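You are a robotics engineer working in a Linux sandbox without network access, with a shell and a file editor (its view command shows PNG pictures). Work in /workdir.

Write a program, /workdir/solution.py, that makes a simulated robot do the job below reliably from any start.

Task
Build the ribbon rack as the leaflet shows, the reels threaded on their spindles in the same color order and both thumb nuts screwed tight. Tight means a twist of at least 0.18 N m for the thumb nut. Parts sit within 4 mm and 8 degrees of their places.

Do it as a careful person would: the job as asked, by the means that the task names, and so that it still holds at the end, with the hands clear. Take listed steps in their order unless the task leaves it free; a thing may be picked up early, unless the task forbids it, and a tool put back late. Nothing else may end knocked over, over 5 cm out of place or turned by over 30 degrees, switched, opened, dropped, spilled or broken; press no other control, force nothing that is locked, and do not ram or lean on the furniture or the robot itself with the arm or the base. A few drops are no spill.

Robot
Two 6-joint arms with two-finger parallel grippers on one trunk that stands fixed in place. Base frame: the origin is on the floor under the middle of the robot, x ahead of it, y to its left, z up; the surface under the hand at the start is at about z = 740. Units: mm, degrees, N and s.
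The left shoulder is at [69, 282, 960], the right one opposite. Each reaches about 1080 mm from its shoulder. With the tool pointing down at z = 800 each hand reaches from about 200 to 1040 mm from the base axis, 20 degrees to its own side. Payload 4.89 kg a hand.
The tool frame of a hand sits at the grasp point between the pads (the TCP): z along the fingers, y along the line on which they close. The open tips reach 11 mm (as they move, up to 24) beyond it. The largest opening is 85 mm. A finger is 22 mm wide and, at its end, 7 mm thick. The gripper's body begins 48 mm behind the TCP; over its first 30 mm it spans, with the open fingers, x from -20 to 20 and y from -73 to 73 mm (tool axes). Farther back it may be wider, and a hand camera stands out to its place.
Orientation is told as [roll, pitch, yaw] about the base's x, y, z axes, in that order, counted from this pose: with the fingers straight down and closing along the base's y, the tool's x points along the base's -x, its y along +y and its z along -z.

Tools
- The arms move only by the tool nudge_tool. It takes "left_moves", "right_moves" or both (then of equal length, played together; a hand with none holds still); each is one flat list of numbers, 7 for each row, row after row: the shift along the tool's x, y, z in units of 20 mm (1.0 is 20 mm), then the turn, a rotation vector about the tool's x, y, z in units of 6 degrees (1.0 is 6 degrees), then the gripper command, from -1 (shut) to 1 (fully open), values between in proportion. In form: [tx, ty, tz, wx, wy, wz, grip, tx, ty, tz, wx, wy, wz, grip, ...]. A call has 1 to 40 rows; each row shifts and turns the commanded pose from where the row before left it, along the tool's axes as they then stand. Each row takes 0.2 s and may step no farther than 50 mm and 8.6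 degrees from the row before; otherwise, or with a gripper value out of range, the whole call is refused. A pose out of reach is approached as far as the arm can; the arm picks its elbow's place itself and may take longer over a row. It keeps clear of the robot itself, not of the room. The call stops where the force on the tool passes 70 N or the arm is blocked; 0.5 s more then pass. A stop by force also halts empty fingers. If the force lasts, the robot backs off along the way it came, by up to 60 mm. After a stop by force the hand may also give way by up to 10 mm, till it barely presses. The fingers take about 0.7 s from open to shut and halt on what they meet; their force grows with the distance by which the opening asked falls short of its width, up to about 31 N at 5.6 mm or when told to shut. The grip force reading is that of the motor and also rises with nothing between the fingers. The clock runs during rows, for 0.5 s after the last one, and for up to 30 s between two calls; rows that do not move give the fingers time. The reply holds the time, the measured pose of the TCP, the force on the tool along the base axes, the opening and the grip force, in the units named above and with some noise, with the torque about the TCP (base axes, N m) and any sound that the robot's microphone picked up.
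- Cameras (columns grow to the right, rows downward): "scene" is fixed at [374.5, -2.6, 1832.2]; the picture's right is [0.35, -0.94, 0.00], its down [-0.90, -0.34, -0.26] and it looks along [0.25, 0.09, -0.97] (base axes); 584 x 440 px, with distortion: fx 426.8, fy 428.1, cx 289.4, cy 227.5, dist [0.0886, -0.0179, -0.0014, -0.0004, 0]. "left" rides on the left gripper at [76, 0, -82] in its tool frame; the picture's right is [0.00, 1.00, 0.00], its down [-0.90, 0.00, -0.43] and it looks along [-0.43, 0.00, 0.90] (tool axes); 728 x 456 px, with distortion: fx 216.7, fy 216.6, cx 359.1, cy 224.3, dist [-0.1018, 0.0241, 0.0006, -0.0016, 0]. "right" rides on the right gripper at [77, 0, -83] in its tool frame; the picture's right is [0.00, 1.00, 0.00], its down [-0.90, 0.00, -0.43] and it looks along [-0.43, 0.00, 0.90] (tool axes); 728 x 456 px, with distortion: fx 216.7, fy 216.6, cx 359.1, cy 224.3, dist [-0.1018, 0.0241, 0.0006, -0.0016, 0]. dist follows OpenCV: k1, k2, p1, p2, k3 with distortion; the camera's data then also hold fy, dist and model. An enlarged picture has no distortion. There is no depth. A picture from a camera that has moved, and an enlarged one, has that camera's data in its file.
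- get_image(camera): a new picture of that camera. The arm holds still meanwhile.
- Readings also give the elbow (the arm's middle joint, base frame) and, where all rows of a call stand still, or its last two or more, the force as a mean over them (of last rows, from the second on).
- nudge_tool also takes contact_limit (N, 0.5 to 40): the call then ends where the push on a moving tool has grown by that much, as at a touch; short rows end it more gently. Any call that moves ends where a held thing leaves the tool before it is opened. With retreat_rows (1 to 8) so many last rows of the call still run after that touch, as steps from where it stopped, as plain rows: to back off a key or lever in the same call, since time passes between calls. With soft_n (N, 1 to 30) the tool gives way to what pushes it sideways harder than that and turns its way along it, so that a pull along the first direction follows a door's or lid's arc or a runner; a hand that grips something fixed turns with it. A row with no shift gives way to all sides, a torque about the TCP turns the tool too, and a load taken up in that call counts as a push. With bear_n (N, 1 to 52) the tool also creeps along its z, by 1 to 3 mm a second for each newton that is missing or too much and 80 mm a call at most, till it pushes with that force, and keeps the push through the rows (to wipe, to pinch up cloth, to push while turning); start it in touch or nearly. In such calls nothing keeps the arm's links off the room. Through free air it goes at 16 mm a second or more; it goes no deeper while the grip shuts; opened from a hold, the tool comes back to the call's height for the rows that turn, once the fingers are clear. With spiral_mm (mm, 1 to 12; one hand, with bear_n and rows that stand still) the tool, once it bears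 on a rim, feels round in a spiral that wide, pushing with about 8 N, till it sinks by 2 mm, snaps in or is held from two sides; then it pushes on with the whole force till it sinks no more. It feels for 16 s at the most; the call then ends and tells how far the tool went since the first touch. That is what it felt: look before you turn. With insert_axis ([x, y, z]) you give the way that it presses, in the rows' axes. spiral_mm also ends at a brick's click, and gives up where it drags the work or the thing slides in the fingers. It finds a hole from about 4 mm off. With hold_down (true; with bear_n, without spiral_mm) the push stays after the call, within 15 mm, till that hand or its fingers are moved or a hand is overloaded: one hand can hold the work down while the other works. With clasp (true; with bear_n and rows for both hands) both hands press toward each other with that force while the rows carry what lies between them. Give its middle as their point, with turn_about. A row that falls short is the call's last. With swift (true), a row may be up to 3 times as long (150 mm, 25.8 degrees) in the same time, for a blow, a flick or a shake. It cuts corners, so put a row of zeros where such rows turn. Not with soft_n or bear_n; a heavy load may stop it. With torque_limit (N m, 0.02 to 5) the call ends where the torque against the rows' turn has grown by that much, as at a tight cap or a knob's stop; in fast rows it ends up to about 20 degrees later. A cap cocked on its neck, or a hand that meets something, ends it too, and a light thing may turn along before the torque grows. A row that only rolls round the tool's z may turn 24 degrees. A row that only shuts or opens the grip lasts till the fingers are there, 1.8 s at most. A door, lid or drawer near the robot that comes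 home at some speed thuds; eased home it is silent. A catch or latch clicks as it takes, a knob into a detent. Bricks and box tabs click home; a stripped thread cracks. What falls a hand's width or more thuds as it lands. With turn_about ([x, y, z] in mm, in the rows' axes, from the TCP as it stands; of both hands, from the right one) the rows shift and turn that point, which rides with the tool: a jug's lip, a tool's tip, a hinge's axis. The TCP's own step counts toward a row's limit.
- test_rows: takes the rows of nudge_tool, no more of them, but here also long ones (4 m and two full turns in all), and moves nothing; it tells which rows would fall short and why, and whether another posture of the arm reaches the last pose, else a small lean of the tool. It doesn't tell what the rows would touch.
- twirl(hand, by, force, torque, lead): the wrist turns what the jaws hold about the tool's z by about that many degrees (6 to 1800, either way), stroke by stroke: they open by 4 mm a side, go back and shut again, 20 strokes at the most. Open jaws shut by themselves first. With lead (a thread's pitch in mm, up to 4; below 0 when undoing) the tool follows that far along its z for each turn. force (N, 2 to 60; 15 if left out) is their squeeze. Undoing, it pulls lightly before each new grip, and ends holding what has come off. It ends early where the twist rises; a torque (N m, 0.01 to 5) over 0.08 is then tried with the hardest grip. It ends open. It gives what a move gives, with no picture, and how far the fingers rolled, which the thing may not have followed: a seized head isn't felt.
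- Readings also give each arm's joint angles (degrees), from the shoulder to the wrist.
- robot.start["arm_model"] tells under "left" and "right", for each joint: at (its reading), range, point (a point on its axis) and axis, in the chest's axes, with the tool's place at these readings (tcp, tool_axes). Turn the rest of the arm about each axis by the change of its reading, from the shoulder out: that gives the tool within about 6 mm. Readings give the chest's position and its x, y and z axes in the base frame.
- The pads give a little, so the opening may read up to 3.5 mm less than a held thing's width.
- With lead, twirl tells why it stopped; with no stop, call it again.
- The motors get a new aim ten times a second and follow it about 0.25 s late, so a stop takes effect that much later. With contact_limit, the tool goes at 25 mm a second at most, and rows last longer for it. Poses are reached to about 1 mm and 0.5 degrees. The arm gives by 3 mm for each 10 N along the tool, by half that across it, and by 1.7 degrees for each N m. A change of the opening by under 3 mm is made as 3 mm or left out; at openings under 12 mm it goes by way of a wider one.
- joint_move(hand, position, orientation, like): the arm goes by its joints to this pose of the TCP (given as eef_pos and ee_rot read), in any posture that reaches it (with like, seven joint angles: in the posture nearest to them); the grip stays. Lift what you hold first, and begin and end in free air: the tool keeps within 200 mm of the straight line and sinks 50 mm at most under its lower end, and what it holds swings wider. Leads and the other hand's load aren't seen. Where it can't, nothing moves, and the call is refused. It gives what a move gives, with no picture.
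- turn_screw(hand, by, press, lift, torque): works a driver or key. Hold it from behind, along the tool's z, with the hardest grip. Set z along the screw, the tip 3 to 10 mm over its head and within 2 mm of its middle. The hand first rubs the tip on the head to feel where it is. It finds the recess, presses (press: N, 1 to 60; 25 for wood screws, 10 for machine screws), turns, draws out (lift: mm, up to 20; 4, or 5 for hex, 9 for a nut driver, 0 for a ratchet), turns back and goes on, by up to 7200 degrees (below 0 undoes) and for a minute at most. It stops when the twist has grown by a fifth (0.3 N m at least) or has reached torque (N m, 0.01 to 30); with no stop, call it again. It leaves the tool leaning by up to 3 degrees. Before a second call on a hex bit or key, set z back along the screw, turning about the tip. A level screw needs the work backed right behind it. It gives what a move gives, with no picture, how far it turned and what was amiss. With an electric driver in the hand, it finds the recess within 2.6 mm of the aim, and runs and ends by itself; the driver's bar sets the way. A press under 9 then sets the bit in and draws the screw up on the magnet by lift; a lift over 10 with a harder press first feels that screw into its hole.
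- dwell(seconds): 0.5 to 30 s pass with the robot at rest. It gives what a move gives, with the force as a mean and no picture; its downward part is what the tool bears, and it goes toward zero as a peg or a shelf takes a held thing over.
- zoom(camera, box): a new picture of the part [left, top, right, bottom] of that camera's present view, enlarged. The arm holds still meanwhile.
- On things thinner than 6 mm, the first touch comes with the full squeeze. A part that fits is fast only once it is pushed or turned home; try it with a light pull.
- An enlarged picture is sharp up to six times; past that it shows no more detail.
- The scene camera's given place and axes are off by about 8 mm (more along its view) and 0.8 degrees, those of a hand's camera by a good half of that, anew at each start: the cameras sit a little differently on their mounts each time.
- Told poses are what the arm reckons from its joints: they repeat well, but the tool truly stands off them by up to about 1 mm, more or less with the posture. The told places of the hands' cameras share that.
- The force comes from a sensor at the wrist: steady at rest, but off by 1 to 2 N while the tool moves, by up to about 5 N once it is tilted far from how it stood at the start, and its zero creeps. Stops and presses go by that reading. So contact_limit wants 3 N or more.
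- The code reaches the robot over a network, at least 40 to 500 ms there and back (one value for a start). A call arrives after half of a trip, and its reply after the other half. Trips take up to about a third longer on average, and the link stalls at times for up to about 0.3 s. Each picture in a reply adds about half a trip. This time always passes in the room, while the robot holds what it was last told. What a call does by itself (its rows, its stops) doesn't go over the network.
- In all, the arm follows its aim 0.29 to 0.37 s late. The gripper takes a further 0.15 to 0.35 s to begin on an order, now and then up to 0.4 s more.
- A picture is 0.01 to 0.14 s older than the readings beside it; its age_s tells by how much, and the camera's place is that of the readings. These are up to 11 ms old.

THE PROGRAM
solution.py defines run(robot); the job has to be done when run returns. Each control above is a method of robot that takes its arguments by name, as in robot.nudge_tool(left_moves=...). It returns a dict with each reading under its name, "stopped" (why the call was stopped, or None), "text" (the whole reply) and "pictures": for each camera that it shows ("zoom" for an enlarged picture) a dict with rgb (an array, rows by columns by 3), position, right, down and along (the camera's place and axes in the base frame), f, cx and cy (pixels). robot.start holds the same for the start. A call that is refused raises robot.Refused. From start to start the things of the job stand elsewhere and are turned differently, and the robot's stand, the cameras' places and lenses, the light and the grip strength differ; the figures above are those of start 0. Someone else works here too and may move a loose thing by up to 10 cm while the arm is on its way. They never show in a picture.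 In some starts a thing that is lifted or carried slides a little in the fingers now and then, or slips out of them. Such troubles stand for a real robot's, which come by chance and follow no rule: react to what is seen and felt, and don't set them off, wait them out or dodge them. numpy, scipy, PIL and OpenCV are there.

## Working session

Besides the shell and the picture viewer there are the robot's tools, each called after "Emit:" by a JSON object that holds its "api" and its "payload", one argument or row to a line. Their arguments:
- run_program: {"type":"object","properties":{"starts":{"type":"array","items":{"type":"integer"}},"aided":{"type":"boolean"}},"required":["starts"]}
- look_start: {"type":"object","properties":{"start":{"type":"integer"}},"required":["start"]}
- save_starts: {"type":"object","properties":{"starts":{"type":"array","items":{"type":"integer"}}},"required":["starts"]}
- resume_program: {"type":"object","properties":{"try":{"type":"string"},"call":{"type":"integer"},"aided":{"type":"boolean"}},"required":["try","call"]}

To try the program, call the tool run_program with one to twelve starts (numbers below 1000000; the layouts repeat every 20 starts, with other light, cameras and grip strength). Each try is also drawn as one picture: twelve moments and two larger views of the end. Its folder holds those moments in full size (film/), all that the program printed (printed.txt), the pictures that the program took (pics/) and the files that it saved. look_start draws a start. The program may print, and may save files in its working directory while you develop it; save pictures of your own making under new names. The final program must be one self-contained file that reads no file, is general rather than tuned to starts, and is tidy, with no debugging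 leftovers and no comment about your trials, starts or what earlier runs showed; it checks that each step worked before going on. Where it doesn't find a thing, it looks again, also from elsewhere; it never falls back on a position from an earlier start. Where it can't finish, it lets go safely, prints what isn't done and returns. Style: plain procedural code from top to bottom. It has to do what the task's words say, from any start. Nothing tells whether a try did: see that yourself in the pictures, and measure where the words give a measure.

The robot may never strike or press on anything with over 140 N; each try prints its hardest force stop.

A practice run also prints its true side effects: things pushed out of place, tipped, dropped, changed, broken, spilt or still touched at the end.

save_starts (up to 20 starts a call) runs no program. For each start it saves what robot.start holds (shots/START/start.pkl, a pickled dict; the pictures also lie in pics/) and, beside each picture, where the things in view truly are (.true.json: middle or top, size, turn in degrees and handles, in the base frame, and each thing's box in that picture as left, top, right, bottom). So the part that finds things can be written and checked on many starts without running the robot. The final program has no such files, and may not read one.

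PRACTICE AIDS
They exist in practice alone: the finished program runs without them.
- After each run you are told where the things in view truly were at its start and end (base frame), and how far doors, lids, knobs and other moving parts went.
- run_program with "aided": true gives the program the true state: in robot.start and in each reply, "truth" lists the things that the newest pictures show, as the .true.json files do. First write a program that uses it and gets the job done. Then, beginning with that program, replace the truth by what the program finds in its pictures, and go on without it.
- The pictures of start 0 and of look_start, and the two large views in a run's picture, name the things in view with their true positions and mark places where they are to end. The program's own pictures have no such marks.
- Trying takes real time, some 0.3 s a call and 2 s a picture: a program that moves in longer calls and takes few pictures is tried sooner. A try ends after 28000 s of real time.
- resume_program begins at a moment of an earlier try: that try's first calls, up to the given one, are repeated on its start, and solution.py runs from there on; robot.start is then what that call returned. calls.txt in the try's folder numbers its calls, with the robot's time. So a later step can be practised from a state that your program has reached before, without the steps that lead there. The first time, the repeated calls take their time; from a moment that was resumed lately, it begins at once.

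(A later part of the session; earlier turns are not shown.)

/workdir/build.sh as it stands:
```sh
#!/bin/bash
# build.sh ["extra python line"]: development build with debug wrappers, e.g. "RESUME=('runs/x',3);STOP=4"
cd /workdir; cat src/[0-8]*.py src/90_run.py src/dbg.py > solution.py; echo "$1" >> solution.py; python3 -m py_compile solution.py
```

```bash
cd /workdir && cat src/60_handling.py
```

```text
# ---------------------------------------------------------------- picking and placing

def grip_pose(kind, roll, yaw, pitch, end=1):
    """The tool's pose in the frame of a part that it grips."""
    width, _, (x, y, z) = GRIPS[kind][roll]
    return frame((end * x, y, z), (roll, 0, 0)) @ hand_pose((0, 0, 0), yaw, pitch) @ shift(z=-tip_depth(width))


def gets_to(hand, places, grip):
    """Whether the hand can bring a part in this grip to one of the places, if there are any."""
    return not places or any(reachable(hand, place @ grip, shift(z=50) @ place @ grip) for place in places)


def spare_grips(kind, roll):
    """Grips (cost, pose) anywhere along a part and at any lean, good enough to move it to a free spot."""
    width, _, (_, y, z) = GRIPS[kind][roll]
    yaws = (0, 180) if kind in SPARE_SPOTS else range(0, 360, 30)
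    leans = min(24, 500 / (width + 8)) * np.linspace(-1, 1, 5)
    grips = []
    for x, yaw, pitch, lean in product(SPARE_SPOTS.get(kind, [0]), yaws, (-20, 0, 20), leans):
        tips = hand_pose((0, 0, (width / 2 + 10) * np.radians(abs(lean))), yaw, pitch) @ spin(x=lean)
        grips.append(((abs(x) + abs(pitch) + 2 * abs(lean)) / 20,
                      frame((x, y, z), (roll, 0, 0)) @ tips @ shift(z=-tip_depth(width))))
    return grips


def fingertips(pose, opening):
    return apply(pose, [(0, side * (opening / 2 + 4), tip_depth(opening)) for side in (-1, 1)])


def choose_grip(hand, thing, grips, opening):
    """Of the grips (cost, pose in the thing's frame) a handy one, and the room that the fingers have in it."""
    options, gripper = [], gripper_points(opening)
    for cost, grip in grips:
        pose = thing["pose"] @ grip
        if reachable(hand, pose, shift(z=60) @ pose):
            points, tips = apply(pose, gripper), fingertips(pose, opening)
            blocked = sum(np.linalg.norm(tips - tip, axis=1).min() < 12 for tip in world["blocked"])
            room = min(room_at(points, thing), 8) - 3 * blocked
            if points[:, 2].min() < world["mat"] + 1:
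                cost += 8 * over_mat(thing["views"][0], points[points[:, 2] < world["mat"] + 4])
            options.append((cost + wrist_roll(hand, pose) / 60 - room - 2 * min(room, 0), grip, room))
    if not options:
        raise Setback(f"the {thing['kind']} is out of the {hand} hand's reach")
    return min(options, key=lambda option: option[0])[1:]


def grasp(hand, thing, roll, grip, leeway=0.0):
    """Shuts the fingers on a thing and checks that they hold it; a round thing gets its x along the pads."""
    width, opening, _ = GRIPS[thing["kind"]][roll]
    set_opening(hand, 0)
    if not max(width - 4.5 - leeway, 1.5) < read_gap(hand) < width + 2.5 + leeway:
        set_opening(hand, opening)
        raise Setback(f"the fingers missed the {thing['kind']}")
    if not SHAPES[thing["kind"]]["free"][5]:
        grip = spin(z=-yaw_of(grip @ spin(y=180))) @ grip
    world["held"][hand] = dict(thing, roll=roll, grip=inverse(grip), gap=read_gap(hand), setbacks=0)


def pick(hand, thing, grips, roll=0):
    """Takes a thing that has been examined, and lifts it; one that is hemmed in is only moved to a free spot."""
    kind, shape = thing["kind"], SHAPES[thing["kind"]]
    width, opening, spot = GRIPS[kind][roll]
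    thing["score"] -= 0.1
    grip, room = choose_grip(hand, thing, grips, opening)
    hemmed_in = room < -3 and not in_holder(thing)
    if hemmed_in:
        grip, _ = choose_grip(hand, thing, spare_grips(kind, roll), opening)
    up = (thing["pose"] @ spin(x=roll))[:3, 2]
    hull = apply(thing["pose"], hull_points(shape))
    depth = (hull @ up).max() - apply(thing["pose"], spot) @ up
    world["opening"][hand] = min(opening + 20 * (room > 3), 85)
    travel(hand, frame((depth + 24) * up) @ thing["pose"] @ grip, world["mat"] + 135)
    near = close_up(hand, hull, 6)
    blockers = rack_parts() + world["holders"] + pieces(kind, thing["pose"], thing["reels"])[1:]
    pose, _ = fit(thing["views"] + [near], shape, thing["pose"], thing["spread"], 4, blockers)
    if fit([near], shape, pose, (0.7, 0.7, 0.3, 0, 0, 0), 2, blockers)[1] < 0.5:
        raise Setback(f"the {kind} is no longer where it was")
    floor = min(world["mat"], apply(pose, hull_points(shape))[:, 2].min())
    sunk = floor + 0.8 - apply(pose @ grip, gripper_points(width))[:, 2].min()
    grip = inverse(pose) @ shift(z=max(sunk, 0)) @ pose @ grip
    goal = world["aim"][hand] @ inverse(near["tool"]) @ pose @ grip
    world["opening"][hand] = opening
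    move(hand, frame((depth + 8) * up) @ goal)
    short = feel(hand, goal, 6)
    if short > max(0.3 * depth, 2.5):
        world["blocked"] += list(fingertips(goal, opening))
        raise Setback(f"the fingers met something on the way to the {kind}")
    if short:
        move(hand, shift(z=1.2) @ world["aim"][hand])
    grasp(hand, dict(thing, pose=pose), roll, inverse(pose) @ read_pose(hand), 8 * hemmed_in)
    forget(thing)
    world["blocked"] = []
    if in_holder(thing):
        world["holders"].append((HOLDERS[kind], pose))
    move(hand, shift(z=30) @ world["aim"][hand], step=12)
    if hemmed_in:
        put_down(hand)
        raise Setback(f"the {kind} was hemmed in")


def fit_held(views, part, pose, spread, reach, blockers):
    """Fits a held part, and the reels that may slide along it. Returns share, pose, reels and their shares."""
    free = np.flatnonzero(SHAPES[part["kind"]]["free"])

    def unpack(q):
        six = np.zeros(6)
        six[free] = q[:len(free)]
        reels = {colour: x + slid for (colour, x), slid in zip(part["reels"].items(), q[len(free):])}
        return pose @ frame(six[:3], six[3:]), reels

    q, hits = solve(lambda q: [(view, *piece) for view in views for piece in pieces(part["kind"], *unpack(q))],
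                    [*spread[free]] + [1.5] * len(part["reels"]), reach, blockers)
    count = 1 + len(part["reels"])
    shares = {colour: np.concatenate(hits[k::count] + [[0.6]]).mean() for k, colour in enumerate(part["reels"], 1)}
    return (np.concatenate(hits).mean(), *unpack(q), shares)


def measure_held(hand, both=False):
    """Finds how the held part sits in the fingers now, with one camera or both. Returns the part's pose."""
    part = world["held"][hand]
    hull = np.vstack([apply(pose, hull_points(shape)) for shape, pose in held_parts(hand)])
    views = [close_up(camera, hull, 8) for camera in (hand, OTHER[hand])[:1 + both]]
    tool = views[0]["tool"]
    best = (0.55, None)
    for reach, loose, doubt in ((2, 0.15, 0), (4, 1, 0.04), (9, 3, 0.06))[both:]:
        if best[0] < 0.88 - doubt:
            play = (2.5 * loose, 1, 2.5 * loose, 3 if part["kind"] == "hoop" else 0.7, 3 * loose, 1)
            share, *result = fit_held(views, part, tool @ part["grip"], in_own_axes(part["grip"], play), reach,
                                      views[0]["blockers"] + held_parts(OTHER[hand]))
            best = max(best, (share - doubt, (loose, *result)), key=lambda trial: trial[0])
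    if not best[1]:
        raise Setback(f"the {part['kind']} cannot be made out in the fingers")
    loose, pose, _, part["seen"] = best[1]
    if part["kind"] == "reel":
        part["misfit"] = ribbon_misfit(views, pose)
    if loose >= 1:
        part["grip"] = inverse(tool) @ pose
    return pose


def line_up(hand, target, tolerance, both=False):
    """Brings the held part to the target pose, by what the cameras show. Returns the pose that it has then."""
    part = world["held"][hand]
    hull = hull_points(SHAPES[part["kind"]])
    move(hand, target @ inverse(part["grip"]), step=20, turn=7)
    for attempt in range(4):
        pose = measure_held(hand, both)
        error = apply(target, hull) - apply(pose, hull)
        if attempt == 3 or np.all(np.abs(error) < tolerance):
            return pose
        goal = target @ inverse(pose) @ world["aim"][hand]
        move(hand, shift(z=3) @ goal, goal, step=10)


def lower(hand, pose, seat, limit=5.0):
    """Lowers the held part from its pose till it rests. Returns how far over the seat it came to rest."""
    start = read_pose(hand)[2, 3]
    drop = pose[2, 3] - seat[2, 3]
    feel(hand, shift(z=-drop - 2.5) @ world["aim"][hand], limit, 1.3)
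    return drop - (start - read_pose(hand)[2, 3])


def let_go(hand, rise=45.0):
    """Opens the fingers round the held part and draws them straight back."""
    part, world["held"][hand] = world["held"][hand], None
    set_opening(hand, GRIPS[part["kind"]][part["roll"]][1])
    move(hand, world["aim"][hand] @ shift(z=-rise), step=15)


def insert(hand, seat, hover, tolerance=(0.7, 0.6, 1.5)):
    """Lowers the held part into its seat from so high above it, and tries a little aside where it catches."""
    for x, y in ((0, 0), (0, 0), (0, 0.9), (0, -0.9), (1.1, 0), (-1.1, 0)):
        pose = line_up(hand, shift(x, y, hover) @ seat, tolerance)
        high = lower(hand, pose, seat)
        if high < 4:
            return
        move(hand, shift(z=hover - high + 2) @ world["aim"][hand], step=10)
    raise Setback(f"the {world['held'][hand]['kind']} does not go home")


def carry(hand, target):
    """Carries the held part over the rack to above the target."""
    part = world["held"][hand]
    hang = read_pose(hand)[2, 3] - min(apply(pose, hull_points(shape))[:, 2].min() for shape, pose in held_parts(hand))
    make_room(hand, target[:3, 3])
    travel(hand, target @ inverse(part["grip"]), world["mat"] + 112 + max(hang, 25), step=30)


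def facing(hand, place, turns):
    """Of a place's equal attitudes (turns), the one that suits the hand with the part as it is held."""
    grip = inverse(world["held"][hand]["grip"])
    options = [place @ turn for turn in turns if gets_to(hand, [place @ turn], grip)]
    if not options:
        raise Setback(f"the {hand} hand does not reach the place")
    return min(options, key=lambda pose: wrist_roll(hand, pose @ grip))


def gauge(hand):
    """Measures the held part with both cameras, the other hand's looking at its flank."""
    other = OTHER[hand]
    pose = facing(hand, frame(world["base"][:3, 3] + (-120, 0, 135)), EITHER_WAY)
    carry(hand, pose)
    travel(other, viewpoint(other, pose[:3, 3], 290, 0, 8, 8, (-50 * SIGN[other], 0, 0)), world["mat"] + 200, step=30)
    measure_held(hand, both=True)
    park(other)


def put_down(hand):
    """Lays the held part on a free spot of the mat."""
    part = world["held"][hand]
    spots = [world["base"][:3, 3] + (x, SIGN[hand] * y, -22) for x in range(-130, 40, 20) for y in range(190, 380, 20)]
    spot = max(spots, key=lambda spot: min(room_at(spot[None] + (0, 0, 10), None), 95))
    rest = facing(hand, frame(spot), [turn @ spin(x=-part["roll"]) for turn in ANY_WAY])
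    hull = np.vstack([apply(pose, hull_points(shape)) for shape, pose in pieces(part["kind"], rest, part["reels"])])
    rest = shift(z=world["mat"] - hull[:, 2].min()) @ rest
    carry(hand, shift(z=110) @ rest)
    feel(hand, shift(z=-8) @ rest @ inverse(part["grip"]), 5)
    let_go(hand)
    world["things"].append(dict(part, pose=rest, views=[], score=1.0))
    world["offered"].clear()
```

```bash
cd /workdir && cat src/70_steps.py src/90_run.py src/dbg.py
```

```text
# ---------------------------------------------------------------- the leaflet's steps

def ways_of(kind):
    return ANY_WAY if kind == "nut" else EITHER_WAY


def grips_for(hand, kind, roll, places, yaws):
    """Grips (cost, pose) on a part that let the hand bring it to its place, the upright ones at the least cost."""
    pitches = (0,) if kind == "nut" and not roll else (0, -8, 8, -16, 16, -24, 24)
    grips = [(abs(pitch) / 3, grip_pose(kind, roll, yaw, pitch, end))
             for yaw in yaws for pitch in pitches for end in ((1, -1) if roll else (1,))]
    return [(cost, grip) for cost, grip in grips if roll or gets_to(hand, places, grip)]


def passing_place(giver, grips):
    """A pose of the giver's part at which the other hand can take it, and that hand's grip."""
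    taker, part, options = OTHER[giver], world["held"][giver], []
    for ahead, yaw, (cost, grip) in product((-120, -190), range(0, 360, 15), grips):
        pose = frame(world["base"][:3, 3] + (ahead, 0, 185), (0, 0, yaw)) @ spin(x=-part["roll"] / 2)
        tools = {giver: pose @ inverse(part["grip"]), taker: pose @ grip}
        if all(reachable(hand, tool) and SIGN[hand] * tool[1, 2] < -0.45 for hand, tool in tools.items()):
            cost += sum(wrist_roll(hand, tool) / 60 + 4 * SIGN[hand] * tool[1, 2] - 3 * min(tool[2, 0], 0)
                        for hand, tool in tools.items())
            options.append((cost - ahead / 100, pose, grip))
    for _, pose, grip in sorted(options, key=lambda option: option[0])[:40]:
        if (can_follow(giver, *route(giver, pose @ inverse(part["grip"]), world["mat"] + 160))
                and can_follow(taker, *route(taker, pose @ grip @ shift(z=-95), world["mat"] + 200), pose @ grip)):
            return pose, grip
    raise Setback(f"the {part['kind']} cannot be passed to the {taker} hand")


def hand_over(giver, places):
    """Passes a part that is held by its flank or its underside to the other hand, which grips it by its top."""
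    taker, part = OTHER[giver], world["held"][giver]
    kind = part["kind"]
    yaws = (90, 270) if kind == "nut" else (0, 180)
    park(taker)
    pose, grip = passing_place(giver, grips_for(taker, kind, 0, places, yaws) or grips_for(taker, kind, 0, [], yaws))
    carry(giver, pose)
    world["opening"][taker] = GRIPS[kind][0][1] + 8
    travel(taker, pose @ grip @ shift(z=-85), world["mat"] + 200, step=30)
    goal = line_up(giver, pose, 4, both=True) @ grip
    world["way out"][taker] = goal @ shift(z=-75)
    move(taker, goal @ shift(z=-60), step=15)
    if feel(taker, goal, 6) > 3:
        raise Setback(f"the {taker} hand does not get round the {kind}")
    grasp(taker, part, 0, grip)
    del world["way out"][taker]
    let_go(giver, 90)
    park(giver)
    return taker


def handiest(point, place):
    """The hand that has to stretch least to bring a thing from the point to the place."""
    poses = [hand_pose(spot + (0, 0, 60)) for spot in (point, place[:3, 3])]
    return min(HANDS, key=lambda hand: max(stretch(hand, pose) for pose in poses))


def fetch(kind, place):
    """Has a hand hold such a part by its top, in a way that lets it reach the place. Returns the hand."""
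    places = [world["base"] @ place @ turn for turn in ways_of(kind)]
    hand = next((hand for hand in HANDS if world["held"][hand]), None)
    if not hand:
        hand, thing = locate(kind, None, lambda point: handiest(point, places[0]))
        if thing["pose"][2, 1] < -0.7:
            thing["pose"] = thing["pose"] @ spin(z=180)
        roll = max(GRIPS[kind], key=lambda roll: (thing["pose"] @ spin(x=roll))[2, 2])
        yaws = range(0, 360, 15) if kind == "nut" else (0, 180)
        pick(hand, thing, grips_for(hand, kind, roll, places, yaws) or grips_for(hand, kind, roll, [], yaws), roll)
    if world["held"][hand]["roll"]:
        return hand_over(hand, places)
    if kind == "hoop" or world["held"][hand]["setbacks"]:
        gauge(hand)
    return hand


def sight_part(hand, kind, place, spread, reels, blockers):
    """Looks from two sides at a part that should be at this place in the rack. Returns it as a thing."""
    pose = world["base"] @ place
    part = {"kind": kind, "reels": reels, "views": [], "spread": np.array(spread)}
    hull = np.vstack([apply(where, hull_points(shape)) for shape, where in pieces(kind, pose, reels)])
    outward = np.sign(place[1, 3]) if abs(place[1, 3]) > 20 else 0
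    for pitch, across in ((5, 50 * outward), (-20, -25 * outward)):
        point = pose[:3, 3] + across * world["base"][:3, 1]
        look = viewpoint(hand, point, 175, yaw_of(world["base"]), pitch, 0 if world["held"][hand] else 8)
        travel(hand, look, world["mat"] + 145, step=30)
        part["views"].append(close_up(hand, hull, 8))
    fits = [fit_held(part["views"], part, pose, loose * part["spread"], 3 * loose, blockers + held_parts(hand))
            for loose in (1, 2.5)]
    share, pose, reels, _ = fits[int(fits[1][0] > fits[0][0] + 0.08)]
    return dict(part, pose=pose, reels=reels, score=share, misfit=None)


def remeasure(hand, side, kind):
    """The pose in the base's frame that a side has now, as the side itself or its stud shows it."""
    _, place, _ = world["built"][f"{side} side"]
    blockers = [(shape, pose) for shape, pose in rack_parts() if shape is not SHAPES["side"]]
    part = sight_part(hand, kind, place, (1, 0.6, 0.2, 0.5, 0.1, 0.4), {}, blockers)
    if part["score"] < 0.45:
        raise Setback(f"the {side} side is not seen in its place")
    return inverse(world["base"]) @ part["pose"]


def sign_off(hand, name, kind, place, reels):
    """Checks that a part just put in sits in its place, and notes it as built; if not, takes it up again."""
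    part = sight_part(hand, kind, place, (1.2, 0.8, 1.5, 1.5, 1.2, 0.7), reels, rack_parts())
    seen = inverse(world["base"]) @ part["pose"]
    if part["score"] < 0.55:
        world["things"].append(dict(part, views=[], score=1.0))
        raise Setback(f"the {name} is not seen in its place")
    if distance(seen, place) > 3.2 or np.linalg.norm(turn_of(inverse(place) @ seen)) > 6:
        pick(hand, part, grips_for(hand, kind, 0, [], (0, 180)))
        raise Setback(f"the {name} does not sit in its place")
    world["built"][name] = (kind, place, part["reels"])


def landed(name):
    """Whether a part that left the fingers over its place sits there, though that try failed."""
    hand, *part = world["offered"].pop(name, [None])
    if not hand or world["held"][hand]:
        return False
    find_base(hand)
    sign_off(hand, name, *part)
    return True


def fit_bar(name, kind, place, hover):
    """Puts a side, a keeper strip or the hoop in its place."""
    if landed(name):
        return
    hand = fetch(kind, place)
    world["offered"][name] = (hand, kind, place, {})
    find_base(hand)
    if kind == "keeper":
        place = remeasure(hand, name.split()[0], "side") @ KEEPER_PLACE
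    seat = facing(hand, world["base"] @ place, EITHER_WAY)
    carry(hand, shift(z=hover + 12) @ seat)
    insert(hand, seat, hover)
    let_go(hand, 60)
    sign_off(hand, name, kind, place, {})


def fit_side(side):
    fit_bar(f"{side} side", "side", SIDE_PLACES[side], 22)


def fit_keeper(side):
    fit_bar(f"{side} keeper", "keeper", SIDE_PLACES[side] @ KEEPER_PLACE, 23)


def fit_hoop():
    fit_bar("hoop", "hoop", HOOP_PLACE, 27)


def push_reel_on(goals, outer):
    """Pushes the reel in the right hand over the spindle's tip, along it and, if it is the outer one, home."""
    try:
        if feel("right", goals[0], 6, 2) or feel("right", goals[1], 7, 4) > 1.5:
            raise Setback("the reel does not go onto the spindle")
        if outer and feel("right", goals[2], 4, 1.3) > 5.5:
            raise Setback("the reel does not go home")
    except Setback:
        if world["held"]["right"]:
            raise


def threading_place(grip):
    """Where to hold the spindle for a reel in this grip, and the right hand's pose to look at it from."""
    pitch = np.degrees(np.arcsin(-inverse(grip)[0, 2]))
    for yaw in (60, 80, 100, 45):
        station = frame(world["base"][:3, 3] + (-110, 50, 173 - 4 * pitch), (0, 0, yaw))
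        poses = [station @ OUTWARD @ shift(*spot) @ inverse(grip)
                 for spot in ((50 - 1.5 * pitch, -85, 155), (0, 0, 135), (0, 0, 40))]
        if can_follow("right", *poses):
            return station, poses[0]
    raise Setback("the right hand cannot bring the reel to the spindle")


def thread_reel(colour, end, outer):
    """Threads a reel onto this end (1 or -1) of the spindle in the left hand."""
    spindle = world["held"]["left"]
    if not world["held"]["right"]:
        _, thing = locate("reel", colour, lambda point: "right")
        pick("right", thing, [((15 - pitch) / 8, grip_pose("reel", 0, yaw, pitch))
                              for yaw in range(0, 360, 15) for pitch in (15, 7, 0, -10)])
    reel = world["held"]["right"]
    station, lookout = threading_place(reel["grip"])
    level = station @ spin(z=0 if end < 0 else 180)
    travel("right", lookout, world["mat"] + 130, step=35)
    axis = line_up("left", level, 3, both=True) @ inverse(level) @ station @ OUTWARD
    move("right", axis @ shift(z=125) @ inverse(reel["grip"]), step=20)
    now = measure_held("right")
    if reel["misfit"] and min(reel["misfit"], key=reel["misfit"].get) != colour:
        move("right", lookout, step=25)
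        put_down("right")
        raise Setback(f"the reel in the hand is not {colour}")
    bias = world["aim"]["right"] @ reel["grip"] @ inverse(now)
    clear, near, *goals = [bias @ axis @ shift(z=z) @ inverse(reel["grip"])
                           for z in (125, 113, 95, 63 if outer else 43, 55)]
    world["way out"]["right"] = clear
    move("right", near, step=10)
    push_reel_on(goals, outer)
    world["held"]["right"] = None
    spindle["reels"] = {name: x if x * end < 0 else end * 25 for name, x in spindle["reels"].items()}
    spindle["reels"][colour] = end * (47 if outer else 32)
    set_opening("right", 72)
    move("right", clear, lookout, step=25)
    del world["way out"]["right"]
    measure_held("left", both=True)
    move("right", hand_pose(lookout[:3, 3] + (0, -60, 0)))
    if spindle["seen"][colour] < 0.6:
        del spindle["reels"][colour]
        raise Setback(f"the {colour} reel did not stay on the spindle")


def fit_spindle(row):
    """Takes a spindle by its collar in the left hand, threads its four reels and lays it in the sides' slots."""
    name = f"{row} spindle"
    left_outer, left_inner, right_inner, right_outer = COLOUR_ORDER[row]
    if landed(name):
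        return
    if not world["held"]["left"]:
        _, thing = locate("spindle", None, lambda point: "left")
        pick("left", thing, [(0, grip_pose("spindle", 0, yaw, 0)) for yaw in (0, 180)])
        carry("left", frame(world["base"][:3, 3] + (-110, 250, 113)))
    for colour, end, outer in ((left_inner, 1, False), (left_outer, 1, True),
                               (right_inner, -1, False), (right_outer, -1, True)):
        if colour not in threaded():
            thread_reel(colour, end, outer)
    spindle = world["held"]["left"]
    world["offered"][name] = ("left", "spindle", SPINDLE_PLACES[row], spindle["reels"])
    find_base("left", 90)
    place = world["base"] @ SPINDLE_PLACES[row]
    seat = next((place @ spin(x=lean) for lean in range(0, -40, -4)
                 if gets_to("left", [shift(z=12) @ place @ spin(x=lean)], inverse(spindle["grip"]))), place)
    carry("left", shift(z=62) @ seat)
    insert("left", seat, 54, (0.7, 0.9, 2.5))
    let_go("left", 70)
    sign_off("left", name, "spindle", SPINDLE_PLACES[row], spindle["reels"])


def roll_nut(hand, centre, roll):
    """Turns the held nut about its centre, bearing lightly on it, till the wrist has this roll."""
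    turn = roll - arm_state(hand, world["aim"][hand])[3]
    yaws = 8 * np.sign(turn) * np.arange(abs(turn) // 8 + 1)
    play(hand, [about(centre, (0, 0, yaw)) @ world["aim"][hand] for yaw in yaws], bear_n=3)


def start_nut(side):
    """Sets a thumb nut on the side's stud, turns it back till it sinks onto it, and on till its thread has taken."""
    hand = fetch("nut", SIDE_PLACES[side] @ NUT_PLACE)
    find_base(hand)
    place = frame((remeasure(hand, side, "stud") @ NUT_PLACE)[:3, 3])
    seat = facing(hand, world["base"] @ place, ANY_WAY)
    carry(hand, shift(z=26) @ seat)
    pose = line_up(hand, shift(z=15) @ seat, (0.7, 0.7, 1.5))
    start = read_pose(hand)
    lower(hand, pose, shift(z=6) @ seat, 3)
    roll_nut(hand, pose[:3, 3], 135)
    if not 2 < (pose - seat + read_pose(hand) - start)[2, 3] < 8:
        raise Setback("the nut does not sink onto the stud")
    world["held"][hand] = None
    world["started"][side] = (hand, place)
    roll_nut(hand, pose[:3, 3], -135)
    set_opening(hand, 35)


def fit_nut(side):
    """Screws a thumb nut down on the side's keeper strip, till the wrist feels it tight."""
    if side not in world["started"]:
        start_nut(side)
    hand, place = world["started"][side]
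    grip = grip_pose("nut", 0, 0, 0)
    if distance(world["aim"][hand], world["base"] @ place @ grip) > 15:
        seat = frame((world["base"] @ place)[:3, 3], (0, 0, arm_state(hand, world["base"] @ place @ grip)[0]))
        world["opening"][hand] = 38
        travel(hand, shift(z=25) @ seat @ grip, world["mat"] + 145)
        feel(hand, shift(z=3) @ seat @ grip, 6)
    for _ in range(5):
        aim = world["aim"][hand]
        move(hand, hand_pose((*aim[:2, 3], (world["base"] @ place @ grip)[2, 3] + 3), yaw_of(aim @ spin(y=180))))
        report = command("twirl", hand=hand, by=1800, torque=TIGHTENING, lead=1.0)["text"]
        world["aim"][hand], world["opening"][hand] = read_pose(hand), max(read_gap(hand), 38)
        if "stopped" in report:
            break
    move(hand, shift(z=45) @ world["aim"][hand], step=15)
    nut = sight_part(hand, "nut", shift(z=2) @ place, (1.5, 1.5, 3, 1.5, 1.5, 0), {}, rack_parts())
    seen = inverse(world["base"]) @ nut["pose"]
    if nut["score"] < 0.6 or "nothing" in report:
        del world["started"][side]
        raise Setback(f"the {side} nut did not stay on the stud")
    world["started"][side] = (hand, shift(*(seen - place)[:2, 3]) @ place)
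    if seen[2, 3] > place[2, 3] + 2.5 or "torque asked for" not in report:
        raise Setback(f"the {side} nut is not tight")
    world["built"][f"{side} nut"] = ("nut", place, {})


def prepare():
    """Finds the base, calibrates both cameras on it and surveys the table."""
    base = spot_base()
    world["fence"] = base[1, 3] - ELBOW_ROOM
    for hand in ("right", "left"):
        park(OTHER[hand])
        world["base"] = base = calibrate(hand, base)
        world["mat"] = base[2, 3] - 22
        colour = colour_at(take_picture(hand), base, np.vstack([circle(r, -22)[8:29] for r in (125, 137, 150)]))
        world["mat colour"][hand] = np.log(colour + 5)
        for spot in FIRST_SPOTS[hand]:
            survey(hand, spot, STANCES, as_delivered=True)


# ---------------------------------------------------------------- the job

def back_off():
    """Takes both hands up, clear of the things."""
    for hand in ("right", "left"):
        if not world["held"][hand]:
            set_opening(hand, max(world["opening"][hand], 35))
        if hand in world["way out"]:
            move(hand, world["way out"].pop(hand), step=10)
        if world["aim"][hand][2, 3] < world["mat"] + 130:
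            move(hand, at_height(hand, world["aim"][hand], world["mat"] + 135), step=15)


def persist(step, *arguments):
    """Does a step, and again after each setback while there is headway. Returns the last setback if it fails."""
    failures = []
    while True:
        try:
            if failures:
                back_off()
            for hand, part in world["held"].items():
                if part and part["setbacks"] == 2 and part["kind"] != "spindle":
                    put_down(hand)
            return step(*arguments)
        except Setback as setback:
            for part in filter(None, world["held"].values()):
                part["setbacks"] += 1
            failures.append(len(threaded()))
            if failures.count(failures[-1]) > PATIENCE:
                return setback


def clear_away():
    """Lays down what the hands still hold, and takes them away from the rack."""
    for hand in ("right", "left"):
        if world["held"][hand]:
            put_down(hand)
        park(hand)


def run(robot):
    begin(robot)
    world.update({"mat": 748.0, "mat colour": {}, "things": [], "holders": [], "built": {}, "offered": {},
                  "started": {}, "blocked": [], "held": {hand: None for hand in HANDS}, "way out": {}})
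    steps = [("finding the kit", prepare),
             ("the right side", fit_side, "right"), ("the left side", fit_side, "left"),
             ("the back spindle", fit_spindle, "back"), ("the front spindle", fit_spindle, "front"),
             ("the right keeper strip", fit_keeper, "right"), ("the left keeper strip", fit_keeper, "left"),
             ("the right thumb nut", fit_nut, "right"), ("the left thumb nut", fit_nut, "left"),
             ("the guide hoop", fit_hoop)]
    for done, (_, *step) in enumerate(steps):
        setback = persist(*step)
        if setback:
            print(f"Stopped, as {setback}. Not done: {', '.join(name for name, *_ in steps[done:])}.")
            persist(back_off)
            break
    else:
        print("The ribbon rack is built.")
    persist(clear_away)

# ======== debug wrappers (development only)
import pickle, sys, time, traceback
np.set_printoptions(precision=2,suppress=True,linewidth=200)
LOG=open('log.txt','w'); META=[]; NC=[0]; T0=time.time()
def log(*a):
    print(f"[{NC[0]} {world.get('reading',{}).get('t',0):.0f}s]",*a,file=LOG); LOG.flush()
def P6(T): return np.r_[T[:3,3],turn_of(T)]
_command=command
def command(name,**k):
    NC[0]+=1
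    if NC[0]>LIMIT or NS[0]>MAXSET: raise RuntimeError('dev limit')
    r=_command(name,**k)
    if name not in('zoom','get_image','dwell'):
        extra=[l for l in r['text'].split('\n') if not l.startswith(('t:','left_','right_','chest','left joints','right joints'))]
        h=k.get('hand') or ('left' if 'left_moves' in k else 'right')
        opts={a:b for a,b in k.items() if not a.endswith('_moves')}
        if (extra or r.get('stopped') or opts) and h+'_eef_pos' in r: log('  call',name,h,opts,r[h+'_eef_pos'],'F',r[h+'_ft_force'],'M',r[h+'_moment'],'gap',r[h+'_finger_gap'],'|',' / '.join(extra).replace('the force on the tool changed by as much as was asked','touch').replace('; the commanded pose is now the measured one','')[:400])
    return r
_make_view=make_view
def make_view(hand,picture):
    v=_make_view(hand,picture); v['n']=NC[0]
    META.append(('view',NC[0],{k:x for k,x in v.items() if k not in('image','blockers')},read_gap(hand)))
    return v
_fit=fit
def fit(views,shape,pose,*a,**k):
    P,s=_fit(views,shape,pose,*a,**k)
    name=[n for n,x in SHAPES.items() if x is shape]
    META.append(('fit',[v['n'] for v in views],name[0] if name else shape,pose,P,s,a))
    return P,s
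_run=run
def run(robot):
    try: _run(robot)
    except Exception:
        log(traceback.format_exc()); print(traceback.format_exc()[-100:])
    finally:
        log('real time',time.time()-T0); checkpoint('end')
        pickle.dump(META,open('meta.pkl','wb'))
        pickle.dump(slim(world),open('world.pkl','wb'))
LIMIT=1200; MAXSET=12; NS=[0]; RESUME=None; STOP=None; SKIP=(); CK=[-1]
_begin=begin
def begin(robot):
    if RESUME: world['robot']=robot
    else: _begin(robot)
def slim(x):
    if isinstance(x,dict): return {k:(v[:,:,:0] if k=='image' else slim(v)) for k,v in x.items() if k not in('robot','pictures')}
    if isinstance(x,list): return [slim(v) for v in x]
    return x
def checkpoint(name):
    w=slim(world); w['NC']=NC[0]; w['things']=[dict(t,views=[]) for t in w['things']]
    pickle.dump(w,open(f'ck{name}.pkl','wb'))
_persist=persist
def persist(step,*a):
    CK[0]+=1; k=CK[0]
    if step.__name__ in('back_off','clear_away'): return _persist(step,*a)
    if RESUME and k==0:
        w=pickle.load(open(f'/workdir/{RESUME[0]}/ck{RESUME[1]}.pkl','rb')); NC[0]=w.pop('NC'); world.update(w)
        for t in world['things']: t.setdefault('views',[]); t.setdefault('reels',{})
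        for n,(a,b,c) in world['built'].items():
            if a=='side': b[2,3]=54
        world.setdefault('fence',world['base'][1,3]-ELBOW_ROOM); world.setdefault('offered',{}); world['blocked']=[]
        if len(RESUME)>2:
            world['reading']=world['robot'].start; world['aim']={h:read_pose(h) for h in HANDS}; world['opening']={h:85. for h in HANDS}; NC[0]=RESUME[2]
            for k_,x,y in RESUME[3:]: world['things'].append({'kind':k_,'pose':frame((x,y,760)),'views':[],'score':1.0,'reels':{},'misfit':None})
    if (RESUME and k<RESUME[1]) or k in SKIP or (STOP and k>=STOP): return None
    log('=== step',k,step.__name__,a); checkpoint(k)
    return _persist(step,*a)
_Setback=Setback
class Setback(_Setback):
    def __init__(s,m): log('SETBACK',m); NS[0]+=1+5*('was found' in m); super().__init__(m)
def wrap(name,fmt):
    f=globals()[name]
    def g(*a,**k):
        r=f(*a,**k); log(name,*fmt(r,*a)); return r
    g.__name__=name; globals()[name]=g
_lag=lag
def lag(hand):
    r=_lag(hand)
    if r>2.5 and world.get('lagn')!=NC[0]: world['lagn']=NC[0]; log('LAG',hand,round(r,1),P6(world['aim'][hand]@spin(y=180)),P6(read_pose(hand)@spin(y=180)))
    return r
_fit_held=fit_held
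def fit_held(views,part,pose,*a):
    r=_fit_held(views,part,pose,*a)
    META.append(('fit',[v['n'] for v in views],part['kind'],pose,r[1],r[0],a[:2],r[2]))
    return r
def lastshare(): return round(float([m for m in META if m[0]=='fit'][-1][5]),2)
def th(t): return f"{t['kind']}{'/'+min(t['misfit'],key=t['misfit'].get) if t.get('misfit') else ''}@{t['pose'][0,3]:.0f},{t['pose'][1,3]:.0f},{t['pose'][2,3]:.0f} t{np.degrees(np.arccos(min(1,t['pose'][2,2]))):.0f} {t['score']:.2f}"
wrap('calibrate',lambda r,h,b:(h,P6(world['correction'][h]),P6(r)))
wrap('prepare',lambda r:([th(t) for t in world['things']]))
wrap('examine',lambda r,h,t:(h,th(t),'->',r and (th(r),round(float(r['share']),2),*terr(t['kind'],r['pose']),*[round(float(x),2) for x in sorted((r['misfit'] or {}).values())[:2]])))
wrap('survey',lambda r,h,s,k,*a:(h,s,[th(t) for t in world['things'] if t['kind'] in k] if len(k)==1 else ''))
wrap('passing_place',lambda r,*a:(P6(r[0]),P6(r[1]))); wrap('choose_grip',lambda r,h,t,g,o:(len(g),P6(r[0]@spin(y=180)),'room',round(r[1],1))); wrap('landed',lambda r,n:(n,r)); wrap('tip_over',lambda r,h,t:(h,)); wrap('hand_over',lambda r,*a:(r,)); wrap('put_down',lambda r,h:(h,))
wrap('pick',lambda r,h,t,*a:(h,th(t),P6(t['pose']),'gap',read_gap(h),'share',lastshare()))
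wrap('measure_held',lambda r,h,*a:(h,world['held'][h]['kind'],P6(spin(y=180)@inverse(read_pose(h))@r),lastshare(),*terr(world['held'][h]['kind'],r),*[f"{c[:3]}{x:.1f}" for c,x in world['held'][h]['seen'].items()]))
wrap('line_up',lambda r,h,t,*a:(h,'err',r[:3,3]-t[:3,3],turn_of(r@inverse(t))))
wrap('lower',lambda r,*a:('high',round(r,2)))
wrap('find_base',lambda r,*a:(P6(world['base']),lastshare()))
wrap('sight_part',lambda r,h,k,pl,*a:(k,P6(inverse(pl)@inverse(world['base'])@r['pose']),round(float(r['score']),2),*terr(k,r['pose']),*[f'{x:.1f}' for x in r['reels'].values()]))

TRUTH={}; NAMES={'base':'rack base','side':'slotted side','spindle':'spindle','reel':'ribbon reel','keeper':'keeper strip','nut':'thumb nut','hoop':'guide hoop'}
MID={'base':(0,0,-11),'side':(0,0,-26.5),'spindle':(0,0,0),'reel':(0,0,-11),'keeper':(0,0,-7.75),'nut':(0,0,-7),'hoop':(0,0,-23.5)}
_command2=command
def command(name,**k):
    r=_command2(name,**k)
    if r.get('truth') is not None and r.get('pictures'): TRUTH['now']=r['truth']; META.append(('truth',NC[0],r['truth']))
    return r
def terr(kind,pose):
    t=TRUTH.get('now') or []
    if kind=='stud': return ()
    if isinstance(t,dict): t=t.get('things') or [x for v in t.values() for x in (v['things'] if isinstance(v,dict) else v)]
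    c=[apply(pose,MID[kind])-x['centre'] for x in t if x['name']==NAMES[kind]]
    return ('TE',str(min(c,key=np.linalg.norm).round(1))) if c else ()

DROP={}; DR={}; SEED=0
_play=play; _rows_for=rows_for
def rows_for(hand,poses):
    r=_rows_for(hand,poses)
    if DR.pop('now',None):
        x=r[hand+'_moves']; g=min(1,(read_gap(hand)+14)/42.5-1)
        for k in range(max(0,len(poses)-3),len(poses)): x[7*k+6]=g
    return r
def play(hand,poses,**o):
    part=world['held'][hand]
    if DROP and part and not o and len(poses)>3 and part['kind'] in DROP:
        rng=DR.setdefault('rng',np.random.default_rng(int(abs(world['base'][0,3])*1000)+SEED))
        p,lo,hi=DROP[part['kind']]; key=(part['kind'],CK[0],len(threaded()) if part['kind']=='reel' else 0)
        if key not in DR: DR[key]=rng.integers(lo,hi) if rng.random()<p else 1e9
        k=DR[key]; DR[key]-=len(poses)
        if k<len(poses):
            DR[key]=1e9; k=int(min(max(k,0)+4,40)); DR['now']=1; log('FORCED DROP',part['kind'],list(part['reels']))
            gap,part['gap']=part['gap'],0; _play(hand,poses[:k]); part['gap']=gap
            log('  dropped at',read_pose(hand)[:3,3]-world['base'][:3,3]); _play(hand,[world['aim'][hand]]); _play(hand,[world['aim'][hand]]*3)
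    return _play(hand,poses,**o)
```

```bash
cd /workdir && cp -r src src_bak_1224_2100 && ./build.sh "MAXSET=16;LIMIT=950" && tail -3 solution.py && cat sm.py
```

```text
            log('  dropped at',read_pose(hand)[:3,3]-world['base'][:3,3]); _play(hand,[world['aim'][hand]]); _play(hand,[world['aim'][hand]]*3)
    return _play(hand,poses,**o)
MAXSET=16;LIMIT=950
import sys,re
L=open(sys.argv[1]+'/log.txt').read().split('\n'); out=[]
for l in L:
    m=re.match(r'\[(\d+) (\d+)s\] +(.*)',l)
    if not m:
        if l.strip() and not l.startswith(' '): out.append('\n'+l[:150])
        continue
    n,t,r=m.groups()
    if r.startswith('==='): out.append(f"\n{n}:{r.split()[3][4:]}")
    elif r.startswith('SETBACK'): out.append(f"<<{n} {r[8:90]}>>")
    elif r.startswith('dropped at'): out.append('DROP'+''.join(f'{float(x):+.0f}' for x in r[12:-1].split()))
    elif r.startswith('lower'): out.append('h'+r.split()[-1])
    elif r.startswith('examine'):
        if r.endswith('None'): out.append(f"{n}:None({r.split()[2]})")
        else:
            a=r.split('->')[1]; sh=float(a.split(',')[3].strip(' )')); c=re.findall(r"\]', ([\d.]+), ([\d.]+)\)",a)
            if sh<0.82 or (c and float(c[0][1])-float(c[0][0])<0.17): out.append(f"{n}:ex({r.split()[2][:9]} {sh} {c})")
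    elif r.startswith('sight_part'):
        s=float(r.split(']')[1].split()[0])
        if s<0.75: out.append(f"{n}:sight{s}")
    elif r.startswith('find_base'):
        if float(r.split()[-1])<0.85: out.append(f"{n}:base{r.split()[-1]}")
    elif r.startswith('measure_held'):
        s=float(r.split(']')[1].split()[0]); te=re.search(r'TE \[(.*?)\]',r)
        e=max(abs(float(x)) for x in te.group(1).split()) if te else 0
        if s<0.75 or e>2.2: out.append(f"{n}:held({r.split()[2]} {s} TE{e})")
    elif r.startswith('choose_grip'):
        if float(r.split()[-1])<2: out.append(f"{n}:room{r.split()[-1]}")
    elif r.startswith('landed') and r.endswith('True'): out.append('LANDED')
    elif r.startswith(('push_clear','tip_over','hand_over','put_down')): out.append(f"{n}:{r.split()[0]}")
    elif r.startswith('survey') and '[' in r: out.append('S')
    elif 'twirl' in r: out.append('tw'+''.join(re.findall(r'rolled: (\d+)',r))+('T' if 'torque asked' in r else '['+r.split('stopped:')[1][:70]+']' if 'stopped:' in r else ''))
    if re.search('sound|heard|thud|crack|click',r): out.append('('+re.search('thud|crack|click|sound',r)[0]+')')
print(re.sub(r'(S )+S',lambda m:f'S*{m[0].count("S")}',' '.join(out)).replace(' slipped out of the','').strip().replace('\n',' | '))
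```

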